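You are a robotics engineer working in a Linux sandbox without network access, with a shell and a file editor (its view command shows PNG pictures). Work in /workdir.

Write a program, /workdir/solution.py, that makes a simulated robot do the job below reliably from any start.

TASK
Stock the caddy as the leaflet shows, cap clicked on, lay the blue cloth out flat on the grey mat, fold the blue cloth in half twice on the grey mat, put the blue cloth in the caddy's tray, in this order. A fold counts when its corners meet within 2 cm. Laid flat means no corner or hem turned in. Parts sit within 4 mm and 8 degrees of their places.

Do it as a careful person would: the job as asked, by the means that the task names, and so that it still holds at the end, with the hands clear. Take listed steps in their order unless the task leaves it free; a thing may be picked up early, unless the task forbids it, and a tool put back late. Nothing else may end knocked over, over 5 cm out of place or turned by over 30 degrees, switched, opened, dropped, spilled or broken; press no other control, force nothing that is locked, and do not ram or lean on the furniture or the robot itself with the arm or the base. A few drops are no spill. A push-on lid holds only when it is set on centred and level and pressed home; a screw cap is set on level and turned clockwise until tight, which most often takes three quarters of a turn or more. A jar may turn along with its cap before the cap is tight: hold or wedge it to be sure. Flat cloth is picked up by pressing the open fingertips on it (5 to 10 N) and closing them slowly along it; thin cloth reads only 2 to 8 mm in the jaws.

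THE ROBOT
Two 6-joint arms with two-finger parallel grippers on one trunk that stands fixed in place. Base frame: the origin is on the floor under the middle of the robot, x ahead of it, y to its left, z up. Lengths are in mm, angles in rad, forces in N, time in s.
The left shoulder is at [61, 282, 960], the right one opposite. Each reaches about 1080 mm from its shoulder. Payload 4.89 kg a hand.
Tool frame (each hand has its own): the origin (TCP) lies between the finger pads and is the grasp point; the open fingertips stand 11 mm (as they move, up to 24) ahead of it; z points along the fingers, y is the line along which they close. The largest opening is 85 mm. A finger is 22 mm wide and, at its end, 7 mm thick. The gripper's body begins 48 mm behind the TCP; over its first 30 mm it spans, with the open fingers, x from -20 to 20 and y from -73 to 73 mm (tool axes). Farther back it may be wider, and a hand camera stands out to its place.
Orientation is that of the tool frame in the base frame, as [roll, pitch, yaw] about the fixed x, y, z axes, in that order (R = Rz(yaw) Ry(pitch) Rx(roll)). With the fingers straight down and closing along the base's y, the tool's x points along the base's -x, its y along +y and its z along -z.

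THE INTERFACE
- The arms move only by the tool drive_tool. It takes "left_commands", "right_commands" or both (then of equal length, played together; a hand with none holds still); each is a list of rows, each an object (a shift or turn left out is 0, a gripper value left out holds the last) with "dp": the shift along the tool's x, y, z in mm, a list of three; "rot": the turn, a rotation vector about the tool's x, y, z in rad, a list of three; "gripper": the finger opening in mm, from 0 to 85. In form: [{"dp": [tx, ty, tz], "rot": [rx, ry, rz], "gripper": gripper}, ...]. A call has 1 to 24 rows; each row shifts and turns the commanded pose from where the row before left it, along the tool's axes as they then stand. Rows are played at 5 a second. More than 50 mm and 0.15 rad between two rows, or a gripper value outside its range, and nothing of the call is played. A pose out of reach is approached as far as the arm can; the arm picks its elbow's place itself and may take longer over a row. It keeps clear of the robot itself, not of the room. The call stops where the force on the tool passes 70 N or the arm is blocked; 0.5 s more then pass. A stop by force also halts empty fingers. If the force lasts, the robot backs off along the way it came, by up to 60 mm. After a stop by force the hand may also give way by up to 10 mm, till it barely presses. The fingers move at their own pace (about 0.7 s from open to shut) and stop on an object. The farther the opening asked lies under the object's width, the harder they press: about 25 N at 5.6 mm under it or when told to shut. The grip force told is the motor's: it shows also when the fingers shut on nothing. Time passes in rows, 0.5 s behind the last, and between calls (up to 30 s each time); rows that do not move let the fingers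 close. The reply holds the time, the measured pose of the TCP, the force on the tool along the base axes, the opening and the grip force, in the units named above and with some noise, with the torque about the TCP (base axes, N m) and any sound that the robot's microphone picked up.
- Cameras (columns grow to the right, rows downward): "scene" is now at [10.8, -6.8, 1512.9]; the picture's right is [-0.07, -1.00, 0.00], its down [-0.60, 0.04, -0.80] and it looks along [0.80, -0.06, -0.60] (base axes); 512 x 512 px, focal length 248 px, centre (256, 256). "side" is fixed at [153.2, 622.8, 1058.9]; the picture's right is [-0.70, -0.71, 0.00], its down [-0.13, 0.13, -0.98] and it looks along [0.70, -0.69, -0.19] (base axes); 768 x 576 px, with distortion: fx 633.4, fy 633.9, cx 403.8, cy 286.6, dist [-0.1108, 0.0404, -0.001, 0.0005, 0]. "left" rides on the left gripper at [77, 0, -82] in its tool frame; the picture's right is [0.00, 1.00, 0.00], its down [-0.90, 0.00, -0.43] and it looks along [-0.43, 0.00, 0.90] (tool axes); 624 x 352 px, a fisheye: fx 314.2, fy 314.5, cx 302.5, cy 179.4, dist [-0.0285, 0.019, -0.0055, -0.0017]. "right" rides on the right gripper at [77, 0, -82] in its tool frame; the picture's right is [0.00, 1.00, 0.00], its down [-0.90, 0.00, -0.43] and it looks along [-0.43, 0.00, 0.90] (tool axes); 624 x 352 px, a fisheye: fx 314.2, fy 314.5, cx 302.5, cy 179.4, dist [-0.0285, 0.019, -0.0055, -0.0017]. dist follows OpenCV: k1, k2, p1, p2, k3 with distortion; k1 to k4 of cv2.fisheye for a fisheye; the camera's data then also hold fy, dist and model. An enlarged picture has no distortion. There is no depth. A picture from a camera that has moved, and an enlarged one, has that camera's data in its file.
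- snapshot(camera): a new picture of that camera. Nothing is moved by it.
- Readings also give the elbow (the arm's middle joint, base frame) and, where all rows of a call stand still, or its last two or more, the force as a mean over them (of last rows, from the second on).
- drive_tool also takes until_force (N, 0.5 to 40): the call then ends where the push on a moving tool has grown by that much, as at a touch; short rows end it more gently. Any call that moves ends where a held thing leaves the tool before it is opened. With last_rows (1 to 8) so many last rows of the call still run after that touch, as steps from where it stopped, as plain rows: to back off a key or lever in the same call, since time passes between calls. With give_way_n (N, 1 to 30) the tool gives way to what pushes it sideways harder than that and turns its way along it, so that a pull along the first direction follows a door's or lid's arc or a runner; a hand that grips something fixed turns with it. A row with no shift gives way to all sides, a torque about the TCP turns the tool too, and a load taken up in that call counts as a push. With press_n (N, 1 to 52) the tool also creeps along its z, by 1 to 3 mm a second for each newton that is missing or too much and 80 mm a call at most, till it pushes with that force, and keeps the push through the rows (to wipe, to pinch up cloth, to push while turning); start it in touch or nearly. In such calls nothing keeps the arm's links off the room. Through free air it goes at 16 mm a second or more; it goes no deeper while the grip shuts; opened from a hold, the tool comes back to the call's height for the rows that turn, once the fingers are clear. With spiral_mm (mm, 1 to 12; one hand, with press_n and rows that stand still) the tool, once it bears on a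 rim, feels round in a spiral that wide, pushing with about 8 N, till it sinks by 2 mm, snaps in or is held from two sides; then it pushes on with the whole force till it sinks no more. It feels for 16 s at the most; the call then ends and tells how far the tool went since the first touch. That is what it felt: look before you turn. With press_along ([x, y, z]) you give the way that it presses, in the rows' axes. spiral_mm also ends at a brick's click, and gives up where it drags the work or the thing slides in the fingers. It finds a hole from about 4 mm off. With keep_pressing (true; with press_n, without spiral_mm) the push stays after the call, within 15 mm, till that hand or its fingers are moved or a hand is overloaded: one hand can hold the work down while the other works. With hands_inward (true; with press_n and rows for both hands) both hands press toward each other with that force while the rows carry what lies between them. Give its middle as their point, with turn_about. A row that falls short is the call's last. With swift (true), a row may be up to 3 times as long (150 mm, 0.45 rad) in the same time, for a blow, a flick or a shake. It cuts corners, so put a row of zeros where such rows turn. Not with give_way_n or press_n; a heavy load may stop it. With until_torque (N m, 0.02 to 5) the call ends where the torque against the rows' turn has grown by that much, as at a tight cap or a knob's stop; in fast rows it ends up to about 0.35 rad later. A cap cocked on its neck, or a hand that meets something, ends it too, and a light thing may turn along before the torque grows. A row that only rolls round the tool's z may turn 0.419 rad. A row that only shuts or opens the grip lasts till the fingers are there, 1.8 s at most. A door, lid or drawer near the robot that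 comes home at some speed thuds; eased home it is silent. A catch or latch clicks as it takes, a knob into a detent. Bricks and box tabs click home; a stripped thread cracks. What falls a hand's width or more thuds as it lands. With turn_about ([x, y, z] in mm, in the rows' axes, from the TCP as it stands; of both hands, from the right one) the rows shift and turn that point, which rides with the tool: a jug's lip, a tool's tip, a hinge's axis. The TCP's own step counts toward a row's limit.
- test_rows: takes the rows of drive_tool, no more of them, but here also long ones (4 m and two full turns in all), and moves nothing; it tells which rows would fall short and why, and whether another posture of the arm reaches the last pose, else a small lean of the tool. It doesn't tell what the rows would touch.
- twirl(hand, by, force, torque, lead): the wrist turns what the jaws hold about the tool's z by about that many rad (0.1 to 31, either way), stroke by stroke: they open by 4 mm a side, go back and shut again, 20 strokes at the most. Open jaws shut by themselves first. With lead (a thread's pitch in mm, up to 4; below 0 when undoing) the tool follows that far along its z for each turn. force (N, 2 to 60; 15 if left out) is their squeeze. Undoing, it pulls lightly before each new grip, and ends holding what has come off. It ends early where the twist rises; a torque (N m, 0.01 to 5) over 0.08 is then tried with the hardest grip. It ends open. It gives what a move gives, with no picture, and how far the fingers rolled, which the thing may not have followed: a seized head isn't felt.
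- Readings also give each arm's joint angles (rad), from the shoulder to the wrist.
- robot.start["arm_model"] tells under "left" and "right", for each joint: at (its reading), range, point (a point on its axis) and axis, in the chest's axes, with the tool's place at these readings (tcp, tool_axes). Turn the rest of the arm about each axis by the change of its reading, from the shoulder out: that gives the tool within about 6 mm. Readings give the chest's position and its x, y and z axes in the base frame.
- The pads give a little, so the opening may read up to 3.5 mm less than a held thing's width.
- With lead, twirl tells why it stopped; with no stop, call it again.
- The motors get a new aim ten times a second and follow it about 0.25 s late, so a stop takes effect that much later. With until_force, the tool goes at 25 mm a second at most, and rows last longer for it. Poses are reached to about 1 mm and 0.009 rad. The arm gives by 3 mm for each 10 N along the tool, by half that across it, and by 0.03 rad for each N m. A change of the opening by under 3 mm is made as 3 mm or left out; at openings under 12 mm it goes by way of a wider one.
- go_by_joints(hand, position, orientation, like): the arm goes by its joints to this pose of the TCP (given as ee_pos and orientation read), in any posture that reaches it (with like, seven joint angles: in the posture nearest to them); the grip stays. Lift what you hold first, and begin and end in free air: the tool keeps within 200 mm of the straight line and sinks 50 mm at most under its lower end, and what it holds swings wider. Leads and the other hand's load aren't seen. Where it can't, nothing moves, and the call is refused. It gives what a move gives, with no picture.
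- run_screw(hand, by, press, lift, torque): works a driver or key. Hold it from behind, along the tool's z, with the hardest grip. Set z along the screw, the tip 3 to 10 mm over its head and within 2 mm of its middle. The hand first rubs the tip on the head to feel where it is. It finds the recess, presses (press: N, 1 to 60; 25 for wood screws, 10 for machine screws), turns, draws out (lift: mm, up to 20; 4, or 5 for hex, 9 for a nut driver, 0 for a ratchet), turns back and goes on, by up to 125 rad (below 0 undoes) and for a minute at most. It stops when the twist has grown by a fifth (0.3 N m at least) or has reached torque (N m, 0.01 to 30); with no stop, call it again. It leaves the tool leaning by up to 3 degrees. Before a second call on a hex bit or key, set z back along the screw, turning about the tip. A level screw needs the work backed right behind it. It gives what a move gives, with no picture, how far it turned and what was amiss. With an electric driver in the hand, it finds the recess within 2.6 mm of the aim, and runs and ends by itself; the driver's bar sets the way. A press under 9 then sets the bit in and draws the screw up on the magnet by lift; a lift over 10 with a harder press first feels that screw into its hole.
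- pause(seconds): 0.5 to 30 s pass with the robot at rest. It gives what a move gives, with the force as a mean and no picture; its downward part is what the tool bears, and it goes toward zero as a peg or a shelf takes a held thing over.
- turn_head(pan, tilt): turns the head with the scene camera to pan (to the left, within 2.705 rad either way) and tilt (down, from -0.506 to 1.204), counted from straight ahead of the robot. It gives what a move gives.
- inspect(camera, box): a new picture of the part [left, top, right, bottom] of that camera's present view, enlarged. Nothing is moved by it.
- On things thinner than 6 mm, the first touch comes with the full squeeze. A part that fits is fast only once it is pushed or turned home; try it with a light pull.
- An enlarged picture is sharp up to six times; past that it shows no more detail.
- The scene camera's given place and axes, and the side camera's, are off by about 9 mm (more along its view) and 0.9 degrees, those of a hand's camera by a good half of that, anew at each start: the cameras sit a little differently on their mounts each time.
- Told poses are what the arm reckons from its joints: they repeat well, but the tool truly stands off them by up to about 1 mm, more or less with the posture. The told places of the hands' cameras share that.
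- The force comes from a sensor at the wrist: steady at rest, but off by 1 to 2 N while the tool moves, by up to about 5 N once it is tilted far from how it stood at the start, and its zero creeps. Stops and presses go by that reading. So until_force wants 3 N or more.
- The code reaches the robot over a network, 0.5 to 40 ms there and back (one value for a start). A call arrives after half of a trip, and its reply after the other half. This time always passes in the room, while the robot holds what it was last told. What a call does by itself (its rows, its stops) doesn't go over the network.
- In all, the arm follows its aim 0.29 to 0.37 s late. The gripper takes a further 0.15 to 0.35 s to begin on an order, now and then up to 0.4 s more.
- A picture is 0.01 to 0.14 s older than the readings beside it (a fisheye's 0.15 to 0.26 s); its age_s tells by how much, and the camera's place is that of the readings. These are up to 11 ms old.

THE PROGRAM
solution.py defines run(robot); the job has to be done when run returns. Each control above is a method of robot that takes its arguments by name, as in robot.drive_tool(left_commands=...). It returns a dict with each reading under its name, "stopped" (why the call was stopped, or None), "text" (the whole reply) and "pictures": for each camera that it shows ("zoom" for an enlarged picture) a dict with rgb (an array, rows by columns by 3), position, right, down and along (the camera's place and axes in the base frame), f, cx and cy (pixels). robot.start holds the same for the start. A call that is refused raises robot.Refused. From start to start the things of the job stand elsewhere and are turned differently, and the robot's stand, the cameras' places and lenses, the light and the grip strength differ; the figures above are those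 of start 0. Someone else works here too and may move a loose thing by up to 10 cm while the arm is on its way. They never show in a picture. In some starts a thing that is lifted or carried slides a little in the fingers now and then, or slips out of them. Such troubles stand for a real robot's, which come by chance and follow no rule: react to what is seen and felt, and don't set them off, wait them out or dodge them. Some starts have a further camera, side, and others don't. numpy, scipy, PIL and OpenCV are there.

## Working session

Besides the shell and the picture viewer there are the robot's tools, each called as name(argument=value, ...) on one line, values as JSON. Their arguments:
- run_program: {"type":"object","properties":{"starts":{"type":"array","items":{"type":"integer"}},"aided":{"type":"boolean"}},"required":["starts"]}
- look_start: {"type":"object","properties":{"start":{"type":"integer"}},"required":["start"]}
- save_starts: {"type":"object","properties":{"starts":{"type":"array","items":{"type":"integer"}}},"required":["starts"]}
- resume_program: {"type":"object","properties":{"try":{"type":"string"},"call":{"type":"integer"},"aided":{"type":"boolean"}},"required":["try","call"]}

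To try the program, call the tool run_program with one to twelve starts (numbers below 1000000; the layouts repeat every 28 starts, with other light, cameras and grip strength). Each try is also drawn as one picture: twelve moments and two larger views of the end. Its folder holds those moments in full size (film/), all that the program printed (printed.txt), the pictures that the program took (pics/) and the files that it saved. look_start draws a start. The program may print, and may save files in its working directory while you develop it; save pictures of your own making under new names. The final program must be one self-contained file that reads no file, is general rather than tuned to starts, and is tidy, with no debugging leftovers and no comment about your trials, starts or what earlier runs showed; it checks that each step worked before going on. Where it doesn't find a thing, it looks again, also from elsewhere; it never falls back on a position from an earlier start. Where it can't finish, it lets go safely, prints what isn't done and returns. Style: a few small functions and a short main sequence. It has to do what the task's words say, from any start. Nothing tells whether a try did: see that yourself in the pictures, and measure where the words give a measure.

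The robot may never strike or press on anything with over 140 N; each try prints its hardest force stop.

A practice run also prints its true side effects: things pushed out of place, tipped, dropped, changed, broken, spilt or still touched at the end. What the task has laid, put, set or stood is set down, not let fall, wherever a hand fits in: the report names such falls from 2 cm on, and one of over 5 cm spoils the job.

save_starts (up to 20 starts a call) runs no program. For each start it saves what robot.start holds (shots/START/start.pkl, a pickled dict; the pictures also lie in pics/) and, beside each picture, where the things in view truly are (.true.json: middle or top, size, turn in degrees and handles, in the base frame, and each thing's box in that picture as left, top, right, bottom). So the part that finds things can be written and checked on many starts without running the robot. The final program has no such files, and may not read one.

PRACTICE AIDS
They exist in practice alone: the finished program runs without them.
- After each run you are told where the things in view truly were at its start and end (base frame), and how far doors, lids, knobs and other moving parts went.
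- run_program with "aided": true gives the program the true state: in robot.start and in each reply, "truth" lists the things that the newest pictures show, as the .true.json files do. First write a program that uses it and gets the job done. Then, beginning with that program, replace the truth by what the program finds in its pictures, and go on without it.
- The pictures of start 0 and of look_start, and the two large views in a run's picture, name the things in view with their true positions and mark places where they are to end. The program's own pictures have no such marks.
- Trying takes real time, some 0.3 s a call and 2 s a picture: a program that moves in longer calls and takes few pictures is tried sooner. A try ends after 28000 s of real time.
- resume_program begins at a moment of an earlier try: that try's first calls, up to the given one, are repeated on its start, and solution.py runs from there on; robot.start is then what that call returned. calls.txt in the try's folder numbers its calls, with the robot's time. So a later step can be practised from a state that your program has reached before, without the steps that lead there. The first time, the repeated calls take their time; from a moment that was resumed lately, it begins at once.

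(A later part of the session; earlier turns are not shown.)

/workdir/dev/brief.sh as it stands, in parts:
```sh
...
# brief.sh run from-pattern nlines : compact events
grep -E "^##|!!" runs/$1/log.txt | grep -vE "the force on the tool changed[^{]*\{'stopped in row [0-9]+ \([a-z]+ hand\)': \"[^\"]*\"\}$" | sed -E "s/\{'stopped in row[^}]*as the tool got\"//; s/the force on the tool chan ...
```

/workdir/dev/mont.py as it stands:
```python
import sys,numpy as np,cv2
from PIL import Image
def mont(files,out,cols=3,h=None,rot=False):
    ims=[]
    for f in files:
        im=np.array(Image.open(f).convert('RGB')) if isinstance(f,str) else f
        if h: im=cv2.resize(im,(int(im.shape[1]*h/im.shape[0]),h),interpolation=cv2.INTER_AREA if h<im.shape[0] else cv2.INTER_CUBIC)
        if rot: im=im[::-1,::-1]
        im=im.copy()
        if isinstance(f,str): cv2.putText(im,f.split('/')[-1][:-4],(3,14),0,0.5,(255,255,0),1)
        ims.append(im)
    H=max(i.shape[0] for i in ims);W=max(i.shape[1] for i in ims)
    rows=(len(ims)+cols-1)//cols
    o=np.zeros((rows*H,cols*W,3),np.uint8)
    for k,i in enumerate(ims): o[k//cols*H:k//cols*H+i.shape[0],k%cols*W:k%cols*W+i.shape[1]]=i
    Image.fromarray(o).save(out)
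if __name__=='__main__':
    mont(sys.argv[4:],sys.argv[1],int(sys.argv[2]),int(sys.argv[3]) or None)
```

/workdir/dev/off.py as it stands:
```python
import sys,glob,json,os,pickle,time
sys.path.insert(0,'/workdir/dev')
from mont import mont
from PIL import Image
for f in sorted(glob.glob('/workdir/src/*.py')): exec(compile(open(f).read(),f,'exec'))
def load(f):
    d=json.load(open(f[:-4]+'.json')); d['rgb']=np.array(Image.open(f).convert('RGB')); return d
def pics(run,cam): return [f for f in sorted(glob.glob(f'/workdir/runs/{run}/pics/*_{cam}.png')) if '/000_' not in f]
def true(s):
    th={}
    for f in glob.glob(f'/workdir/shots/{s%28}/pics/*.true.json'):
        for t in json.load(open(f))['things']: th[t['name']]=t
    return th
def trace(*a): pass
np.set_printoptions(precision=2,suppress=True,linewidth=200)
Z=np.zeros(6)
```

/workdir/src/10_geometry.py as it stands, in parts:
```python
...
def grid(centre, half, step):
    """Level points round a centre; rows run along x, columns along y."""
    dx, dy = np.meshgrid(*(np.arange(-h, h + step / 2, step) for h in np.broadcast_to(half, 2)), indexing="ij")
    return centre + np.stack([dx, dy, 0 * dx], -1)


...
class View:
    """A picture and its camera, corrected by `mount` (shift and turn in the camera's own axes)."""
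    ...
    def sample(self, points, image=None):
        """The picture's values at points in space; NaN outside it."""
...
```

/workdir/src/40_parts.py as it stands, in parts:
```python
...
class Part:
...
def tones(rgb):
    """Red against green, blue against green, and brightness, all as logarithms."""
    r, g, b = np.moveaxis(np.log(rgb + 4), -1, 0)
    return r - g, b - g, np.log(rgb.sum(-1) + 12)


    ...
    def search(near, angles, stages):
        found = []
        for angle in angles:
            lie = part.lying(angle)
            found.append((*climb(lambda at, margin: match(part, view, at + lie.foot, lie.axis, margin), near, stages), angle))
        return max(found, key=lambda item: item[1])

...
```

run_program(starts=[0,2,3,4,5,6,7,12,13,14,15,16], aided=true)

```text
start 0: the program ran to its end; ended at 545 s after 301 calls; force stops 0; side effects: none; picture: runs/014_start0/film.png
truly, at the start (base frame, mm): screen cleaner middle [870.0, 331.0, 786.0], turned -112.0 degrees; dust blower middle [939.0, 270.0, 796.0], turned -98.0 degrees; lens brush middle [836.0, 212.0, 787.0], turned -99.0 degrees; swab tube middle [947.0, 328.0, 781.0], turned -90.0 degrees; sprayer cap middle [975.0, 194.0, 753.0], turned -81.0 degrees; blue cloth middle [756.0, 256.0, 757.0], its own corners [[801.0, 354.0, 741.0], [755.0, 279.0, 741.0], [644.0, 172.0, 741.0], [820.0, 243.0, 741.0]], 21% lying open; grey mat top [825.0, -50.0, 740.0], turned -90.0 degrees; caddy's tray top [775.0, -372.0, 744.0], turned -90.0 degrees; screen care caddy middle [800.0, -372.0, 753.0], turned -90.0 degrees
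truly, at the end (base frame, mm): screen cleaner middle [915.0, -287.0, 790.0], turned -110.0 degrees; dust blower middle [913.0, -351.0, 800.0], turned -98.0 degrees; lens brush middle [914.0, -407.0, 791.0], turned -98.0 degrees; swab tube middle [914.0, -456.0, 785.0], turned -90.0 degrees; sprayer cap middle [915.0, -287.0, 829.0], turned -80.0 degrees; blue cloth middle [756.0, 256.0, 757.0], its own corners [[801.0, 354.0, 741.0], [755.0, 279.0, 741.0], [644.0, 172.0, 741.0], [820.0, 243.0, 741.0]], 21% lying open; grey mat top [825.0, -50.0, 740.0], turned -90.0 degrees; caddy's tray top [779.0, -369.0, 744.0], turned -90.0 degrees; screen care caddy middle [804.0, -369.0, 753.0], turned -90.0 degrees
done 544.5

start 2: the program ran to its end; ended at 491 s after 269 calls; force stops 0; side effects: none; picture: runs/014_start2/film.png
truly, at the start (base frame, mm): screen cleaner middle [837.0, 355.0, 786.0], turned -72.0 degrees; dust blower middle [867.0, 267.0, 796.0], turned -64.0 degrees; lens brush middle [825.0, 197.0, 787.0], turned -100.0 degrees; swab tube middle [951.0, 243.0, 781.0], turned -56.0 degrees; sprayer cap middle [921.0, 175.0, 753.0], turned -79.0 degrees; blue cloth middle [756.0, 256.0, 757.0], its own corners [[801.0, 354.0, 741.0], [755.0, 279.0, 741.0], [644.0, 172.0, 741.0], [820.0, 243.0, 741.0]], 21% lying open; grey mat top [825.0, -50.0, 740.0], turned -90.0 degrees; caddy's tray top [775.0, -372.0, 744.0], turned -90.0 degrees; screen care caddy middle [800.0, -372.0, 753.0], turned -90.0 degrees
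truly, at the end (base frame, mm): screen cleaner middle [906.0, -291.0, 790.0], turned -72.0 degrees; dust blower middle [907.0, -353.0, 800.0], turned -63.0 degrees; lens brush middle [906.0, -409.0, 791.0], turned -101.0 degrees; swab tube middle [906.0, -459.0, 785.0], turned -56.0 degrees; sprayer cap middle [906.0, -291.0, 829.0], turned -78.0 degrees; blue cloth middle [756.0, 256.0, 757.0], its own corners [[801.0, 354.0, 741.0], [755.0, 279.0, 741.0], [644.0, 172.0, 741.0], [820.0, 243.0, 741.0]], 21% lying open; grey mat top [825.0, -50.0, 740.0], turned -90.0 degrees; caddy's tray top [773.0, -372.0, 744.0], turned -90.0 degrees; screen care caddy middle [798.0, -372.0, 753.0], turned -90.0 degrees
done 491.0

start 3: the program ran to its end; ended at 496 s after 269 calls; force stops 0; side effects: none; picture: runs/014_start3/film.png
truly, at the start (base frame, mm): screen cleaner middle [1017.0, 274.0, 786.0], turned -91.0 degrees; dust blower middle [879.0, 230.0, 796.0], turned -98.0 degrees; lens brush middle [944.0, 190.0, 787.0], turned -130.0 degrees; swab tube middle [958.0, 297.0, 781.0], turned -54.0 degrees; sprayer cap middle [826.0, 161.0, 753.0], turned -88.0 degrees; blue cloth middle [756.0, 256.0, 757.0], its own corners [[801.0, 354.0, 741.0], [755.0, 279.0, 741.0], [644.0, 172.0, 741.0], [820.0, 243.0, 741.0]], 21% lying open; grey mat top [825.0, -50.0, 740.0], turned -90.0 degrees; caddy's tray top [775.0, -372.0, 744.0], turned -90.0 degrees; screen care caddy middle [800.0, -372.0, 753.0], turned -90.0 degrees
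truly, at the end (base frame, mm): screen cleaner middle [907.0, -290.0, 790.0], turned -97.0 degrees; dust blower middle [909.0, -353.0, 800.0], turned -99.0 degrees; lens brush middle [909.0, -409.0, 791.0], turned -130.0 degrees; swab tube middle [909.0, -459.0, 785.0], turned -55.0 degrees; sprayer cap middle [907.0, -290.0, 829.0], turned -76.0 degrees; blue cloth middle [756.0, 256.0, 757.0], its own corners [[801.0, 354.0, 741.0], [755.0, 279.0, 741.0], [644.0, 172.0, 741.0], [820.0, 243.0, 741.0]], 21% lying open; grey mat top [825.0, -50.0, 740.0], turned -90.0 degrees; caddy's tray top [775.0, -372.0, 744.0], turned -90.0 degrees; screen care caddy middle [800.0, -372.0, 753.0], turned -90.0 degrees
done 495.6

start 4: the program ran to its end; ended at 490 s after 260 calls; force stops 0; side effects: none; picture: runs/014_start4/film.png
truly, at the start (base frame, mm): screen cleaner middle [833.0, 322.0, 786.0], turned -112.0 degrees; dust blower middle [911.0, 234.0, 796.0], turned -111.0 degrees; lens brush middle [918.0, 172.0, 787.0], turned -79.0 degrees; swab tube middle [946.0, 350.0, 781.0], turned -123.0 degrees; sprayer cap middle [835.0, 187.0, 753.0], turned -81.0 degrees; blue cloth middle [756.0, 257.0, 757.0], its own corners [[800.0, 354.0, 741.0], [754.0, 279.0, 741.0], [644.0, 172.0, 741.0], [820.0, 243.0, 741.0]], 21% lying open; grey mat top [825.0, -50.0, 740.0], turned -90.0 degrees; caddy's tray top [775.0, -372.0, 744.0], turned -90.0 degrees
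truly, at the end (base frame, mm): screen cleaner middle [908.0, -289.0, 790.0], turned -111.0 degrees; dust blower middle [907.0, -352.0, 800.0], turned -111.0 degrees; lens brush middle [907.0, -408.0, 791.0], turned -79.0 degrees; swab tube middle [907.0, -458.0, 785.0], turned -124.0 degrees; sprayer cap middle [908.0, -289.0, 829.0], turned -78.0 degrees; blue cloth middle [756.0, 257.0, 757.0], its own corners [[800.0, 354.0, 741.0], [754.0, 279.0, 741.0], [644.0, 172.0, 741.0], [820.0, 243.0, 741.0]], 21% lying open; grey mat top [825.0, -50.0, 740.0], turned -90.0 degrees; caddy's tray top [775.0, -372.0, 744.0], turned -90.0 degrees; screen care caddy middle [800.0, -372.0, 753.0], turned -90.0 degrees
done 489.8

start 5: the program ran to its end; ended at 629 s after 361 calls; force stops 0; side effects: none; picture: runs/014_start5/film.png
truly, at the start (base frame, mm): screen cleaner middle [871.0, 349.0, 786.0], turned -117.0 degrees; dust blower middle [857.0, 277.0, 796.0], turned -107.0 degrees; lens brush middle [900.0, 216.0, 787.0], turned -90.0 degrees; swab tube middle [1006.0, 361.0, 781.0], turned -85.0 degrees; sprayer cap middle [865.0, 166.0, 753.0], turned -99.0 degrees; blue cloth middle [756.0, 256.0, 757.0], its own corners [[801.0, 354.0, 741.0], [755.0, 279.0, 741.0], [644.0, 172.0, 741.0], [820.0, 243.0, 741.0]], 21% lying open; grey mat top [825.0, -50.0, 740.0], turned -90.0 degrees; caddy's tray top [775.0, -372.0, 744.0], turned -90.0 degrees; screen care caddy middle [800.0, -372.0, 753.0], turned -90.0 degrees
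truly, at the end (base frame, mm): screen cleaner middle [904.0, -290.0, 790.0], turned -123.0 degrees; dust blower middle [906.0, -353.0, 800.0], turned -107.0 degrees; lens brush middle [906.0, -409.0, 791.0], turned -90.0 degrees; swab tube middle [661.0, -498.0, 750.0], turned -139.0 degrees; sprayer cap middle [904.0, -290.0, 829.0], turned -100.0 degrees; blue cloth middle [756.0, 256.0, 757.0], its own corners [[801.0, 354.0, 741.0], [755.0, 279.0, 741.0], [644.0, 172.0, 741.0], [820.0, 243.0, 741.0]], 21% lying open; grey mat top [825.0, -50.0, 740.0], turned -90.0 degrees; caddy's tray top [772.0, -373.0, 744.0], turned -90.0 degrees; screen care caddy middle [797.0, -372.0, 753.0], turned -90.0 degrees
trouble the swab tube is not in its place

start 6: the program ran to its end; ended at 497 s after 262 calls; force stops 0; side effects: none; picture: runs/014_start6/film.png
truly, at the start (base frame, mm): screen cleaner middle [945.0, 303.0, 786.0], turned -123.0 degrees; dust blower middle [941.0, 228.0, 796.0], turned -82.0 degrees; lens brush middle [830.0, 167.0, 787.0], turned -58.0 degrees; swab tube middle [824.0, 351.0, 781.0], turned -59.0 degrees; sprayer cap middle [848.0, 224.0, 753.0], turned -79.0 degrees; blue cloth middle [756.0, 256.0, 757.0], its own corners [[801.0, 354.0, 741.0], [755.0, 279.0, 741.0], [644.0, 172.0, 741.0], [820.0, 243.0, 741.0]], 21% lying open; grey mat top [825.0, -50.0, 740.0], turned -90.0 degrees; caddy's tray top [775.0, -372.0, 744.0], turned -90.0 degrees; screen care caddy middle [800.0, -372.0, 753.0], turned -90.0 degrees
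truly, at the end (base frame, mm): screen cleaner middle [908.0, -290.0, 790.0], turned -123.0 degrees; dust blower middle [910.0, -352.0, 800.0], turned -81.0 degrees; lens brush middle [909.0, -409.0, 791.0], turned -58.0 degrees; swab tube middle [908.0, -459.0, 785.0], turned -58.0 degrees; sprayer cap middle [908.0, -290.0, 829.0], turned -79.0 degrees; blue cloth middle [756.0, 256.0, 757.0], its own corners [[801.0, 354.0, 741.0], [755.0, 279.0, 741.0], [644.0, 172.0, 741.0], [820.0, 243.0, 741.0]], 21% lying open; grey mat top [825.0, -50.0, 740.0], turned -90.0 degrees; caddy's tray top [775.0, -372.0, 744.0], turned -90.0 degrees; screen care caddy middle [800.0, -372.0, 753.0], turned -90.0 degrees
done 496.5

start 7: the program ran to its end; ended at 560 s after 312 calls; force stops 0; side effects: none; picture: runs/014_start7/film.png
truly, at the start (base frame, mm): screen cleaner middle [868.0, 356.0, 786.0], turned -71.0 degrees; dust blower middle [886.0, 280.0, 796.0], turned -78.0 degrees; lens brush middle [824.0, 203.0, 787.0], turned -101.0 degrees; swab tube middle [1014.0, 339.0, 781.0], turned -62.0 degrees; sprayer cap middle [878.0, 191.0, 753.0], turned -72.0 degrees; blue cloth middle [756.0, 256.0, 757.0], its own corners [[801.0, 354.0, 741.0], [755.0, 279.0, 741.0], [644.0, 172.0, 741.0], [820.0, 243.0, 741.0]], 21% lying open; grey mat top [825.0, -50.0, 740.0], turned -90.0 degrees; caddy's tray top [775.0, -372.0, 744.0], turned -90.0 degrees; screen care caddy middle [800.0, -372.0, 753.0], turned -90.0 degrees
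truly, at the end (base frame, mm): screen cleaner middle [905.0, -275.0, 790.0], turned -74.0 degrees; dust blower middle [907.0, -338.0, 800.0], turned -77.0 degrees; lens brush middle [910.0, -394.0, 791.0], turned -98.0 degrees; swab tube middle [997.0, -461.0, 750.0], turned -117.0 degrees; sprayer cap middle [905.0, -275.0, 829.0], turned -72.0 degrees; blue cloth middle [756.0, 256.0, 757.0], its own corners [[801.0, 354.0, 741.0], [755.0, 279.0, 741.0], [644.0, 172.0, 741.0], [820.0, 243.0, 741.0]], 21% lying open; grey mat top [825.0, -50.0, 740.0], turned -90.0 degrees; caddy's tray top [774.0, -364.0, 744.0], turned -88.0 degrees; screen care caddy middle [798.0, -363.0, 753.0], turned -88.0 degrees
trouble the swab tube is not in its place

start 12: the program ran to its end; ended at 495 s after 262 calls; force stops 0; side effects: none; picture: runs/014_start12/film.png
truly, at the start (base frame, mm): screen cleaner middle [1013.0, 310.0, 786.0], turned -97.0 degrees; dust blower middle [940.0, 214.0, 796.0], turned -97.0 degrees; lens brush middle [869.0, 226.0, 787.0], turned -82.0 degrees; swab tube middle [901.0, 284.0, 781.0], turned -70.0 degrees; sprayer cap middle [840.0, 173.0, 753.0], turned -73.0 degrees; blue cloth middle [756.0, 256.0, 757.0], its own corners [[801.0, 354.0, 741.0], [755.0, 279.0, 741.0], [644.0, 172.0, 741.0], [820.0, 243.0, 741.0]], 21% lying open; grey mat top [825.0, -50.0, 740.0], turned -90.0 degrees; caddy's tray top [775.0, -372.0, 744.0], turned -90.0 degrees
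truly, at the end (base frame, mm): screen cleaner middle [909.0, -290.0, 790.0], turned -96.0 degrees; dust blower middle [909.0, -354.0, 800.0], turned -98.0 degrees; lens brush middle [908.0, -409.0, 791.0], turned -82.0 degrees; swab tube middle [908.0, -458.0, 785.0], turned -70.0 degrees; sprayer cap middle [909.0, -290.0, 829.0], turned -72.0 degrees; blue cloth middle [756.0, 256.0, 757.0], its own corners [[801.0, 354.0, 741.0], [755.0, 279.0, 741.0], [644.0, 172.0, 741.0], [820.0, 243.0, 741.0]], 21% lying open; grey mat top [825.0, -50.0, 740.0], turned -90.0 degrees; caddy's tray top [775.0, -372.0, 744.0], turned -90.0 degrees; screen care caddy middle [800.0, -372.0, 753.0], turned -90.0 degrees
done 494.6

start 13: the program ran to its end; ended at 494 s after 276 calls; force stops 0; side effects: none; picture: runs/014_start13/film.png
truly, at the start (base frame, mm): screen cleaner middle [916.0, 299.0, 786.0], turned -79.0 degrees; dust blower middle [863.0, 237.0, 796.0], turned -76.0 degrees; lens brush middle [950.0, 206.0, 787.0], turned -115.0 degrees; swab tube middle [980.0, 343.0, 781.0], turned -63.0 degrees; sprayer cap middle [819.0, 174.0, 753.0], turned -65.0 degrees; blue cloth middle [756.0, 256.0, 757.0], its own corners [[801.0, 354.0, 741.0], [755.0, 279.0, 741.0], [644.0, 172.0, 741.0], [820.0, 243.0, 741.0]], 21% lying open; grey mat top [825.0, -50.0, 740.0], turned -90.0 degrees; caddy's tray top [775.0, -372.0, 744.0], turned -90.0 degrees; screen care caddy middle [800.0, -372.0, 753.0], turned -90.0 degrees
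truly, at the end (base frame, mm): screen cleaner middle [906.0, -291.0, 790.0], turned -77.0 degrees; dust blower middle [907.0, -353.0, 800.0], turned -76.0 degrees; lens brush middle [905.0, -409.0, 791.0], turned -116.0 degrees; swab tube middle [905.0, -459.0, 785.0], turned -63.0 degrees; sprayer cap middle [906.0, -291.0, 829.0], turned -64.0 degrees; blue cloth middle [756.0, 256.0, 757.0], its own corners [[801.0, 354.0, 741.0], [755.0, 279.0, 741.0], [644.0, 172.0, 741.0], [820.0, 243.0, 741.0]], 21% lying open; grey mat top [825.0, -50.0, 740.0], turned -90.0 degrees; caddy's tray top [772.0, -373.0, 744.0], turned -90.0 degrees; screen care caddy middle [797.0, -373.0, 753.0], turned -90.0 degrees
done 494.5

start 14: the program ran to its end; ended at 501 s after 270 calls; force stops 0; side effects: none; picture: runs/014_start14/film.png
truly, at the start (base frame, mm): screen cleaner middle [869.0, 309.0, 786.0], turned -97.0 degrees; dust blower middle [936.0, 276.0, 796.0], turned -93.0 degrees; lens brush middle [999.0, 180.0, 787.0], turned -64.0 degrees; swab tube middle [906.0, 386.0, 781.0], turned -90.0 degrees; sprayer cap middle [836.0, 210.0, 753.0], turned -71.0 degrees; blue cloth middle [756.0, 256.0, 757.0], its own corners [[801.0, 354.0, 741.0], [755.0, 279.0, 741.0], [644.0, 172.0, 741.0], [820.0, 243.0, 741.0]], 21% lying open; grey mat top [825.0, -50.0, 740.0], turned -90.0 degrees; caddy's tray top [775.0, -372.0, 744.0], turned -90.0 degrees; screen care caddy middle [800.0, -372.0, 753.0], turned -90.0 degrees
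truly, at the end (base frame, mm): screen cleaner middle [907.0, -291.0, 790.0], turned -98.0 degrees; dust blower middle [910.0, -353.0, 800.0], turned -101.0 degrees; lens brush middle [907.0, -409.0, 791.0], turned -53.0 degrees; swab tube middle [907.0, -459.0, 785.0], turned -90.0 degrees; sprayer cap middle [907.0, -291.0, 829.0], turned -73.0 degrees; blue cloth middle [756.0, 256.0, 757.0], its own corners [[801.0, 354.0, 741.0], [755.0, 279.0, 741.0], [644.0, 172.0, 741.0], [820.0, 243.0, 741.0]], 21% lying open; grey mat top [825.0, -50.0, 740.0], turned -90.0 degrees; caddy's tray top [774.0, -373.0, 744.0], turned -90.0 degrees; screen care caddy middle [799.0, -373.0, 753.0], turned -90.0 degrees
done 500.7

start 15: the program ran to its end; ended at 498 s after 267 calls; force stops 0; side effects: none; picture: runs/014_start15/film.png
truly, at the start (base frame, mm): screen cleaner middle [866.0, 301.0, 786.0], turned -108.0 degrees; dust blower middle [1015.0, 248.0, 796.0], turned -104.0 degrees; lens brush middle [935.0, 163.0, 787.0], turned -90.0 degrees; swab tube middle [852.0, 244.0, 781.0], turned -81.0 degrees; sprayer cap middle [862.0, 166.0, 753.0], turned -72.0 degrees; blue cloth middle [756.0, 256.0, 757.0], its own corners [[801.0, 354.0, 741.0], [755.0, 279.0, 741.0], [644.0, 172.0, 741.0], [820.0, 243.0, 741.0]], 21% lying open; grey mat top [825.0, -50.0, 740.0], turned -90.0 degrees; caddy's tray top [775.0, -372.0, 744.0], turned -90.0 degrees; screen care caddy middle [800.0, -372.0, 753.0], turned -90.0 degrees
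truly, at the end (base frame, mm): screen cleaner middle [908.0, -292.0, 790.0], turned -108.0 degrees; dust blower middle [909.0, -354.0, 800.0], turned -104.0 degrees; lens brush middle [909.0, -409.0, 791.0], turned -89.0 degrees; swab tube middle [908.0, -459.0, 785.0], turned -81.0 degrees; sprayer cap middle [908.0, -292.0, 829.0], turned -74.0 degrees; blue cloth middle [756.0, 256.0, 757.0], its own corners [[801.0, 354.0, 741.0], [755.0, 279.0, 741.0], [644.0, 172.0, 741.0], [820.0, 243.0, 741.0]], 21% lying open; grey mat top [825.0, -50.0, 740.0], turned -90.0 degrees; caddy's tray top [775.0, -372.0, 744.0], turned -90.0 degrees; screen care caddy middle [800.0, -372.0, 753.0], turned -90.0 degrees
done 497.5

start 16: the program ran to its end; ended at 645 s after 323 calls; force stops 0; side effects: none; picture: runs/014_start16/film.png
truly, at the start (base frame, mm): screen cleaner middle [837.0, 293.0, 786.0], turned -98.0 degrees; dust blower middle [898.0, 281.0, 796.0], turned -104.0 degrees; lens brush middle [944.0, 192.0, 787.0], turned -86.0 degrees; swab tube middle [871.0, 369.0, 781.0], turned -53.0 degrees; sprayer cap middle [862.0, 179.0, 753.0], turned -121.0 degrees; blue cloth middle [756.0, 256.0, 757.0], its own corners [[801.0, 354.0, 741.0], [755.0, 279.0, 741.0], [644.0, 172.0, 741.0], [820.0, 243.0, 741.0]], 21% lying open; grey mat top [825.0, -50.0, 740.0], turned -90.0 degrees; caddy's tray top [775.0, -372.0, 744.0], turned -90.0 degrees; screen care caddy middle [800.0, -372.0, 753.0], turned -90.0 degrees
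truly, at the end (base frame, mm): screen cleaner middle [909.0, -291.0, 790.0], turned -98.0 degrees; dust blower middle [898.0, 281.0, 796.0], turned -104.0 degrees; lens brush middle [944.0, 192.0, 787.0], turned -86.0 degrees; swab tube middle [871.0, 369.0, 781.0], turned -53.0 degrees; sprayer cap middle [862.0, 179.0, 753.0], turned -121.0 degrees; blue cloth middle [756.0, 256.0, 757.0], its own corners [[801.0, 354.0, 741.0], [755.0, 279.0, 741.0], [644.0, 172.0, 741.0], [820.0, 243.0, 741.0]], 21% lying open; grey mat top [825.0, -50.0, 740.0], turned -90.0 degrees; caddy's tray top [775.0, -372.0, 744.0], turned -90.0 degrees; screen care caddy middle [800.0, -372.0, 753.0], turned -90.0 degrees
trouble the sprayer cap is not in its place
```

```bash
cd /workdir; for s in 0 2 3 4 5 6 7 12 13 14 15 16; do echo "== $s"; grep -E "^## (gap|home|follow|socket)" runs/014_start$s/log.txt | awk '/socket/{printf "\n S%.2f",$NF} /follow/{printf " f%.2f/%.2f",$(NF-1),$NF} /gap/{printf " g%s",substr($NF,1,4)} /home/{printf " h%.2f",$NF}' | tr '\n' '|' | cut -c1-330; echo; done
```

```text
== 0
| S0.90 f0.66/0.65 g0.00 h0.53| S0.49 f0.56/0.65 g9.10 g0.80 h0.84| S0.88 f0.46/0.51 g-0.0 h0.37| S0.88 f0.77/0.82 g-0.1 h0.33| S0.82 f0.69/0.72 g0.30 h0.52 h0.27 h0.61 h0.58 h0.64 h0.52

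== 2
| S0.91 f0.57/0.51 g-0.0 h0.53| S0.52 f0.36/0.51 g7.90 h0.82| S0.87 f0.37/0.42 g0.19 h0.42| S0.87 f0.71/0.79 g1.70 h0.44| S0.84 f0.62/0.73 g0.00 h0.50 h0.32 h0.68 h0.73 h0.61 h0.54

== 3
| S0.87 f0.55/0.51 g-0.0 h0.52| S0.50 f0.49/0.50 g-1.0 h0.83| S0.86 f0.31/0.45 g0.10 h0.39| S0.85 f0.72/0.78 g-0.0 h0.38| S0.78 f0.67/0.77 g-0.0 h0.56 h0.31 h0.47 h0.61 h0.59 h0.52

== 4
| S0.92 f0.58/0.58 g-0.1 h0.48| S0.45 f0.60/0.61 g0.19 h0.84| S0.90 f0.45/0.55 g-0.1 h0.34| S0.90 f0.81/0.87 g-0.1 h0.34| S0.84 f0.67/0.74 g-0.0 h0.58 h0.32 h0.60 h0.62 h0.58 h0.51

== 5
| S0.91 f0.59/0.57 g0.20 h0.49| S0.45 f0.53/0.55 g8.39 h0.84| S0.88 f0.35/0.43 g0.39 h0.42| S0.87 f0.73/0.77 g-0.0 h0.35| S0.83 f0.64/0.74 g0.09 h0.10

== 6
| S0.91 f0.63/0.57 g-0.0 h0.53| S0.48 f0.53/0.56 g0.40 h0.84| S0.89 f0.41/0.46 g0.00 h0.40| S0.88 f0.72/0.77 g-0.2 h0.30| S0.83 f0.67/0.78 g-0.1 h0.50 h0.40 h0.64 h0.70 h0.61 h0.57

== 7
| S0.89 f0.63/0.64 g-0.1 h0.50| S0.46 f0.51/0.60 g1.40 h0.84| S0.88 f0.38/0.45 g17.3 g-3.9 h0.43| S0.87 f0.75/0.79 g8.90 h0.41| S0.82 f0.69/0.74 g0.30 h0.09

== 12
| S0.92 f0.43/0.50 g0.10 h0.44| S0.44 f0.25/0.47 g1.39 h0.84| S0.89 f0.26/0.42 g-0.2 h0.38| S0.87 f0.60/0.74 g-0.1 h0.38| S0.83 f0.60/0.71 g0.00 h0.48 h0.30 h0.67 h0.72 h0.60 h0.58

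== 13
| S0.83 f0.55/0.56 g3.70 h0.54| S0.52 f0.56/0.52 g-1.1 h0.83| S0.77 f0.41/0.47 g0.10 h0.38| S0.76 f0.75/0.78 g-0.0 h0.38| S0.69 f0.72/0.74 g0.19 h0.57 h0.34 h0.45 h0.55 h0.47 h0.52

== 14
| S0.91 f0.56/0.60 g0.00 h0.50| S0.45 f0.55/0.57 g7.30 h0.83| S0.87 f0.44/0.48 g0.10 h0.34| S0.87 f0.71/0.77 g-0.0 h0.47| S0.80 f0.67/0.73 g-0.2 h0.58 h0.42 h0.64 h0.60 h0.63 h0.46

== 15
| S0.89 f0.64/0.64 g-0.1 h0.51| S0.47 f0.54/0.61 g0.30 h0.84| S0.87 f0.48/0.50 g-0.1 h0.40| S0.89 f0.73/0.80 g-0.3 h0.34| S0.82 f0.75/0.79 g0.20 h0.49 h0.33 h0.53 h0.61 h0.55 h0.52

== 16
| S0.86 f0.64/0.63 g-0.0 h0.56
```

```bash
cd /workdir; cl(){ sed -E "s/; the commanded pose.*//; s/the force on the tool changed[^|]*/FORCE/; s/\{'stopped in.*//" | cut -c1-165; }; for s in 5 7; do echo "== $s"; n=$(grep -n "## home swab" runs/014_start$s/log.txt | head -1 | cut -d: -f1); sed -n "$((n-19)),$((n+4))p" runs/014_start$s/log.txt | cl; done; echo == 16; grep -E "## (spot spr|grasp|caddy)" runs/014_start16/log.txt | head -20 | cut -c1-130
```

```text
== 5
266 488.0 drive right=13 until_force=8 r[904.9, -458.9, 799.9] F[-0.7, -0.6, 2.0] w20.0 g41.5 !! stopped in row 12 (right hand): FORCE
      T screen cleaner [[904.0, -290.0, 790.0], 0]
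      T dust blower [[906.0, -353.0, 800.0], 0]
      T lens brush [[906.0, -409.0, 791.0], 0]
      T swab tube [[905.0, -458.0, 785.0], 0]
      T sprayer cap [[904.0, -290.0, 829.0], 0]
      T screen care caddy [[797.0, -372.0, 753.0], 0]
## gap 0.098
267 489.6 drive right=2 r[904.9, -459.0, 799.8] F[-0.3, -0.5, 0.5] w34.4 g0.0
      T swab tube [[910.0, -458.0, 787.0], 6]
268 491.8 drive right=8 r[904.6, -459.0, 888.7] F[0.0, 0.5, 0.6] w34.4 g0.0
      T swab tube [[912.0, -458.0, 875.0], 1]
269 493.0 drive right=3 r[904.8, -459.0, 889.5] F[0.2, -0.3, 0.8] w34.4 g0.0
      T swab tube [[912.0, -458.0, 876.0], 1]
270 494.6 drive right=5 r[906.1, -459.1, 904.8] F[-0.4, 0.0, 0.9] w70.4 g0.0
      T swab tube [[931.0, -458.0, 898.0], 1]
271 495.8 drive right=3 r[904.8, -459.1, 904.5] F[-0.4, 0.4, 0.7] w70.4 g0.1
      T swab tube [[930.0, -458.0, 898.0], 1]
272 None inspe camera=right box=[222, 94, 371, 252]
## home swab tube [ 5.  -8.5  0. ] 0.096
273 499.4 drive right=14 r[600.2, -480.9, 1099.5] F[0.6, 0.1, 0.3] w70.4 g0.1
      T swab tube [[601.0, -506.0, 1093.0], 0]
274 None inspe camera=scene box=[279, 220, 431, 300]
## caddy ([ 772.23 -374.92  739.41], 0.019) 0.887
== 7
266 506.6 drive right=9 r[910.7, -445.2, 843.4] F[-0.5, 0.0, -0.1] w20.1 g21.9
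      T swab tube [[911.0, -444.0, 828.0], 0]
267 507.9 drive right=3 r[911.4, -445.4, 843.3] F[-0.3, 0.4, 0.1] w20.1 g21.8
      T swab tube [[912.0, -444.0, 828.0], 0]
268 509.3 drive right=4 r[911.4, -445.4, 843.3] F[-0.5, 0.1, 0.1] w20.1 g22.2
269 512.0 drive right=12 until_force=8 r[911.6, -445.2, 800.5] F[0.3, 0.4, 1.4] w20.1 g22.2 !! stopped in row 11 (right hand): FORCE
      T swab tube [[912.0, -444.0, 785.0], 0]
## gap 0.301
270 513.4 drive right=2 r[911.6, -445.2, 800.5] F[0.3, 0.1, 0.6] w33.7 g0.1
      T swab tube [[915.0, -444.0, 788.0], 7]
271 515.7 drive right=8 r[911.5, -446.0, 889.5] F[-0.7, 0.2, 0.0] w33.7 g0.2
      T swab tube [[919.0, -445.0, 875.0], 0]
272 516.9 drive right=3 r[911.7, -445.1, 889.8] F[-0.6, 0.2, 0.0] w33.7 g0.1
      T swab tube [[919.0, -444.0, 876.0], 0]
273 518.6 drive right=5 r[911.6, -445.3, 904.9] F[-0.5, -0.2, 0.6] w70.7 g0.1 !!  |  {'heard': 'thud'}
      T swab tube [[996.0, -463.0, 750.0], 90]
274 519.8 drive right=3 r[911.6, -445.1, 904.9] F[-0.5, -0.1, 0.5] w70.7 g0.1
      T swab tube [[997.0, -461.0, 750.0], 90]
275 None inspe camera=right box=[230, 94, 378, 255]
## home swab tube [ 6.5  -8.25  0.  ] 0.094
276 523.3 drive right=14 r[598.4, -479.4, 1098.0] F[-0.2, 0.1, -0.3] w70.4 g0.0
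277 None inspe camera=scene box=[273, 222, 406, 292]
## caddy ([ 774.79 -364.8   739.77], 0.040) 0.844
278 None inspe camera=scene box=[103, 227, 232, 301]
== 16
## caddy ([ 780.72 -373.99  740.5 ], 0.000) 0.633
## spot sprayer cap ([863.47 178.01 740.5 ], [0. 0. 1.]) 0.507
## spot sprayer cap ([863.22 178.01 740.5 ], [0. 0. 1.]) 0.523
## spot sprayer cap ([1036.47 -721.99  744.5 ], [0. 0. 1.]) 0.199
## spot sprayer cap ([1095.47  607.01  740.5 ], [0. 0. 1.]) 0.634
## grasp left screen cleaner [837.47 293.51 795.5 ] 0.262 [-0.  0. -1.]
## grasp right screen cleaner [785.5  -30.19 795.5 ] 1.571 [-0.  0. -1.]
## caddy ([ 779.72 -373.49  740.5 ], 0.007) 0.615
## spot sprayer cap ([863.47 178.26 740.5 ], [0. 0. 1.]) 0.499
## spot sprayer cap ([863.22 178.01 740.5 ], [0. 0. 1.]) 0.513
## spot sprayer cap ([1036.47 -721.99  744.5 ], [0. 0. 1.]) 0.190
## spot sprayer cap ([1099.97  609.01  740.5 ], [0. 0. 1.]) 0.634
## caddy ([ 780.22 -373.49  740.5 ], 0.007) 0.626
## spot sprayer cap ([863.47 178.26 740.5 ], [0. 0. 1.]) 0.501
## spot sprayer cap ([863.22 178.01 740.5 ], [0. 0. 1.]) 0.514
## spot sprayer cap ([1036.47 -721.99  744.5 ], [0. 0. 1.]) 0.188
## spot sprayer cap ([1099.97  605.76  740.5 ], [0. 0. 1.]) 0.632
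## caddy ([ 780.22 -373.49  740.5 ], 0.007) 0.619
## spot sprayer cap ([863.47 178.26 740.5 ], [0. 0. 1.]) 0.501
## spot sprayer cap ([863.22 178.01 740.5 ], [0. 0. 1.]) 0.514
```

```bash
cd /workdir; python3 - <<'E'
import re,glob
for f in sorted(glob.glob('runs/01[134]_start*/log.txt')):
    L=open(f).read().split('\n'); w={'l':85,'r':85}; g={'l':0,'r':0}
    for i,l in enumerate(L):
        m=re.search(r' ([lr])\[.*? w([\d.]+) g([\d.]+)',l)
        if not m or l.startswith(' '): continue
        h=m[1]; nw,ng=float(m[2]),float(m[3])
        if g[h]>10 and ng<3 and w[h]>5:
            T=[x.strip() for x in L[i+1:i+6] if x.startswith('      T') and 'caddy' not in x and 'cloth' not in x]
            bad=[x for x in T if not x.endswith(' 0]')]
            if bad: print(f[5:-8],l[:60],'|',[x[2:] for x in T[:3]])
        w[h],g[h]=nw,ng
E
n=$(grep -n "## home swab" runs/014_start5/log.txt | head -1 | cut -d: -f1); sed -n "$n,\$p" runs/014_start5/log.txt | grep -B1 -E "T swab" | cut -c1-130 | head -24
```

```text
011_start3 189 396.0 drive_tool {'left_commands': 6} l[742.2, -20.8, 82 | ['lens brush [[680.0, -24.0, 748.0], 89]']
013_start7 212 450.1 drive left=2 l[833.4, -76.7, 863.5] F[-0.1, 0.0, 0 | ['lens brush [[873.0, -114.0, 748.0], 89]']
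013_start7 269 553.3 drive right=2 r[781.2, -31.0, 795.5] F[-0.5, 0.5,  | ['screen cleaner [[811.0, 22.0, 755.0], 90]', 'sprayer cap [[839.0, 49.0, 755.0], 90]']
013_start7 285 579.9 drive right=2 r[780.6, -30.6, 795.2] F[-1.1, 0.5,  | ['screen cleaner [[811.0, 23.0, 755.0], 90]', 'dust blower [[785.0, -31.0, 796.0], 0]']
013_start8 188 375.5 drive right=2 r[785.0, -29.9, 796.9] F[1.0, -0.5,  | ['swab tube [[786.0, -39.0, 783.0], 1]', 'swab tube [[785.0, -39.0, 876.0], 1]']
014_start5 267 489.6 drive right=2 r[904.9, -459.0, 799.8] F[-0.3, -0.5 | ['swab tube [[910.0, -458.0, 787.0], 6]', 'swab tube [[912.0, -458.0, 875.0], 1]', 'swab tube [[912.0, -458.0, 876.0], 1]']
014_start7 270 513.4 drive right=2 r[911.6, -445.2, 800.5] F[0.3, 0.1,  | ['swab tube [[915.0, -444.0, 788.0], 7]', 'swab tube [[919.0, -445.0, 875.0], 0]', 'swab tube [[919.0, -444.0, 876.0], 0]']
273 499.4 drive right=14 r[600.2, -480.9, 1099.5] F[0.6, 0.1, 0.3] w70.4 g0.1
      T swab tube [[601.0, -506.0, 1093.0], 0]
--
278 504.8 drive left=10 l[820.9, 349.6, 1057.3] F[0.0, 0.3, 0.2] w84.8 g0.0
      T swab tube [[601.0, -505.0, 1093.0], 0]
279 506.0 drive left=3 l[820.8, 349.7, 1057.9] F[-0.3, -0.1, -0.3] w84.8 g0.2
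      T swab tube [[601.0, -506.0, 1093.0], 0]
--
285 517.8 drive right=15 r[740.8, -50.5, 1075.0] F[0.5, -0.5, 0.5] w85.3 g0.1 !!  |  {'heard': 'thud'}
      T swab tube [[661.0, -498.0, 750.0], 90]
```

```bash
cd /workdir; ls runs/014_start5/pics | grep png | tr '\n' ' ' | cut -c560-900; ls runs/014_start16/pics | grep png | head -20 | tr '\n' ' '
```

```text
 242_right.png 243_zoom.png 253_right.png 265_zoom.png 269_left.png 270_zoom.png 290_zoom.png 293_right.png 294_zoom.png 304_right.png 315_zoom.png 317_zoom.png 318_zoom.png 319_zoom.png 320_zoom.png 324_left.png 327_left.png 331_right.png 334_right.png 339_right.png 342_right.png 344_zoom.png 345_zoom.png 346_zoom.png 347_zoom.png 350_lef
000_left.png 000_right.png 000_scene.png 000_side.png 004_scene.png 005_zoom.png 015_right.png 019_right.png 024_right.png 028_right.png 032_right.png 038_left.png 042_left.png 047_left.png 051_left.png 055_left.png 057_zoom.png 058_zoom.png 060_zoom.png 061_zoom.png 
```

```bash
cd /workdir; cl(){ sed -E "s/; the commanded pose.*//; s/the force on the tool changed[^|]*/FORCE/; s/\{'stopped in.*//" | cut -c1-135; }; n=$(grep -n "^188 375" runs/013_start8/log.txt | cut -d: -f1); sed -n "$((n-3)),$((n+16))p" runs/013_start8/log.txt | cl; python3 dev/mont.py /tmp/a.png 4 330 runs/014_start5/pics/{315_zoom,294_zoom}.png runs/014_start16/pics/{057,058}_zoom.png
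```

```text
187 373.8 drive right=10 until_force=4 r[785.0, -29.9, 797.0] F[1.1, -0.4, 0.7] w20.0 g44.9 !! stopped in row 9 (right hand): FORCE
      T swab tube [[786.0, -30.0, 781.0], 0]
## stand True [ 0.35  0.06 -0.1 ]
188 375.5 drive right=2 r[785.0, -29.9, 796.9] F[1.0, -0.5, 0.1] w38.5 g0.1
      T swab tube [[786.0, -39.0, 783.0], 1]
189 377.9 drive right=9 r[784.4, -29.8, 890.1] F[0.8, -0.6, -0.6] w38.5 g0.1
      T swab tube [[785.0, -39.0, 876.0], 1]
190 379.2 drive right=3 r[784.4, -29.8, 890.1] F[0.9, -0.5, -0.8] w38.5 g0.0
191 381.0 drive right=4 r[785.4, -29.7, 890.0] F[1.0, 0.3, -0.9] w38.5 g0.0
      T swab tube [[786.0, -39.0, 876.0], 0]
192 382.2 drive right=3 r[784.8, -30.3, 890.5] F[1.1, -0.1, -0.4] w38.5 g0.1
      T swab tube [[785.0, -40.0, 877.0], 1]
193 None snaps camera=right
194 None inspe camera=right box=[195, 65, 400, 241]
## spot swab tube ([797.82 -41.96 740.24], [0. 0. 1.]) 0.084
## spot swab tube ([808.32 -43.96 740.24], [0. 0. 1.]) 0.136
## spot swab tube ([819.57 -44.46 740.24], [0. 0. 1.]) 0.182
195 387.1 drive right=13 r[598.9, -481.2, 1098.8] F[0.5, -0.8, -0.5] w38.5 g0.0
      T swab tube [[600.0, -490.0, 1085.0], 1]
196 None inspe camera=scene box=[270, 223, 395, 290]
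```

View /tmp/a.png

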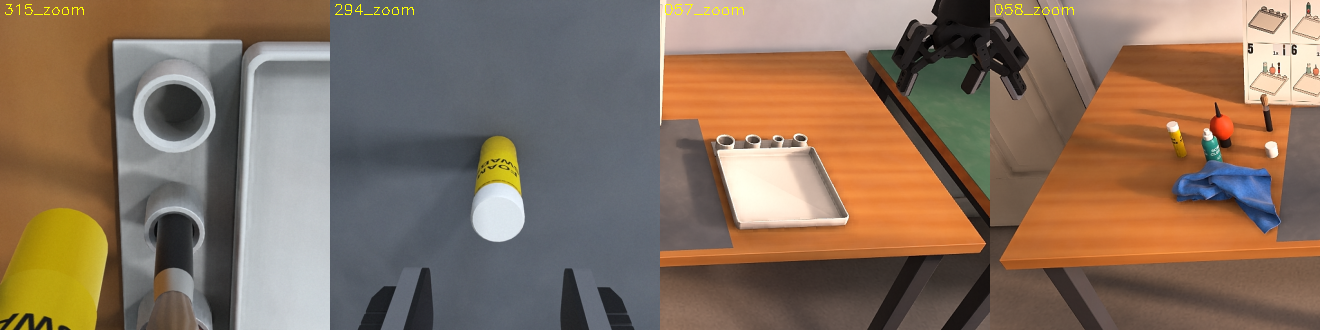

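```bash
cd /workdir; python3 - <<'E'
exec(open('dev/off.py').read())
for r in sorted(glob.glob('runs/014_start*')+glob.glob('runs/013_start[18]')+glob.glob('runs/013_start2?')):
    r=r[5:]; out={}
    for f in pics(r,'zoom')[:3]+pics(r,'right')[:9]+pics(r,'left')[:3]:
        d=load(f); v=View(d,Z); cam='S' if d['position'][0]<100 else f.split('_')[-1][0]
        for name,P in (('mat',grid(np.array([800.,-50,740]),130,10)),('tray',grid(np.array([775.,-372,744]),70,10))):
            rgb=v.sample(P).reshape(-1,3); rgb=rgb[np.isfinite(rgb).all(-1)]
            if len(rgb)>100: out.setdefault(cam+name,np.array(tones(np.median(rgb,0))))
    print(r,' '.join(f'{k}{out[k][:2]}' for k in ('Smat','Stray','rmat','rtray','lmat') if k in out))
E
```

```text
013_start1 Smat[-0.03  0.08] Stray[0.02 0.  ] rmat[0.   0.05] rtray[ 0.04 -0.02] lmat[-0.09  0.09]
013_start20 Smat[-0.07  0.14] Stray[-0.02  0.04] rmat[-0.06  0.15] rtray[-0.01  0.04] lmat[-0.04  0.14]
013_start23 Smat[-0.02  0.09] Stray[0.02 0.02] rmat[0.01 0.09] rtray[0.03 0.02] lmat[0.03 0.07]
013_start8 Smat[0.03 0.06] Stray[ 0.05 -0.01] rmat[0.02 0.06] rtray[ 0.04 -0.01] lmat[0.05 0.04]
014_start0 Smat[-0.06  0.09] Stray[ 0. -0.] rmat[-0.07  0.1 ] rtray[-0.02  0.02] lmat[-0.07  0.09]
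014_start12 Smat[-0.02  0.07] Stray[ 0.02 -0.  ] rmat[-0.05  0.06] rtray[-0.02 -0.01] lmat[-0.03  0.09]
014_start13 Smat[ 0.12 -0.03] Stray[ 0.11 -0.08] rmat[0.   0.03] rtray[-0.   -0.03] lmat[0.07 0.01]
014_start14 Smat[-0.07  0.08] Stray[-0.03  0.01] rmat[-0.06  0.08] rtray[-0.03  0.02] lmat[-0.06  0.07]
014_start15 Smat[-0.03  0.04] Stray[ 0.03 -0.05] rmat[-0.06  0.03] rtray[-0.03 -0.03] lmat[-0.03  0.05]
014_start16 Smat[ 0.11 -0.03] Stray[ 0.08 -0.09] rmat[ 0.06 -0.01] rtray[ 0.04 -0.05] lmat[ 0.09 -0.  ]
014_start2 Smat[0.04 0.03] Stray[ 0.05 -0.04] rmat[0.04 0.05] rtray[ 0.04 -0.01] lmat[0.03 0.04]
014_start3 Smat[0.08 0.04] Stray[ 0.05 -0.01] rmat[0.06 0.04] rtray[ 0.03 -0.02] lmat[-0.    0.09]
014_start4 Smat[-0.08  0.11] Stray[-0.01 -0.  ] rmat[-0.06  0.12] rtray[-0.02  0.02] lmat[-0.07  0.11]
014_start5 Smat[-0.04  0.1 ] Stray[0.   0.02] rmat[-0.07  0.1 ] rtray[-0.04  0.02] lmat[-0.03  0.08]
014_start6 Smat[0.01 0.11] Stray[0.04 0.02] rmat[-0.03  0.12] rtray[0.   0.04] lmat[-0.04  0.13]
014_start7 Smat[-0.01  0.1 ] Stray[0.03 0.02] rmat[-0.05  0.1 ] rtray[-0.    0.01] lmat[-0.09  0.14]
```

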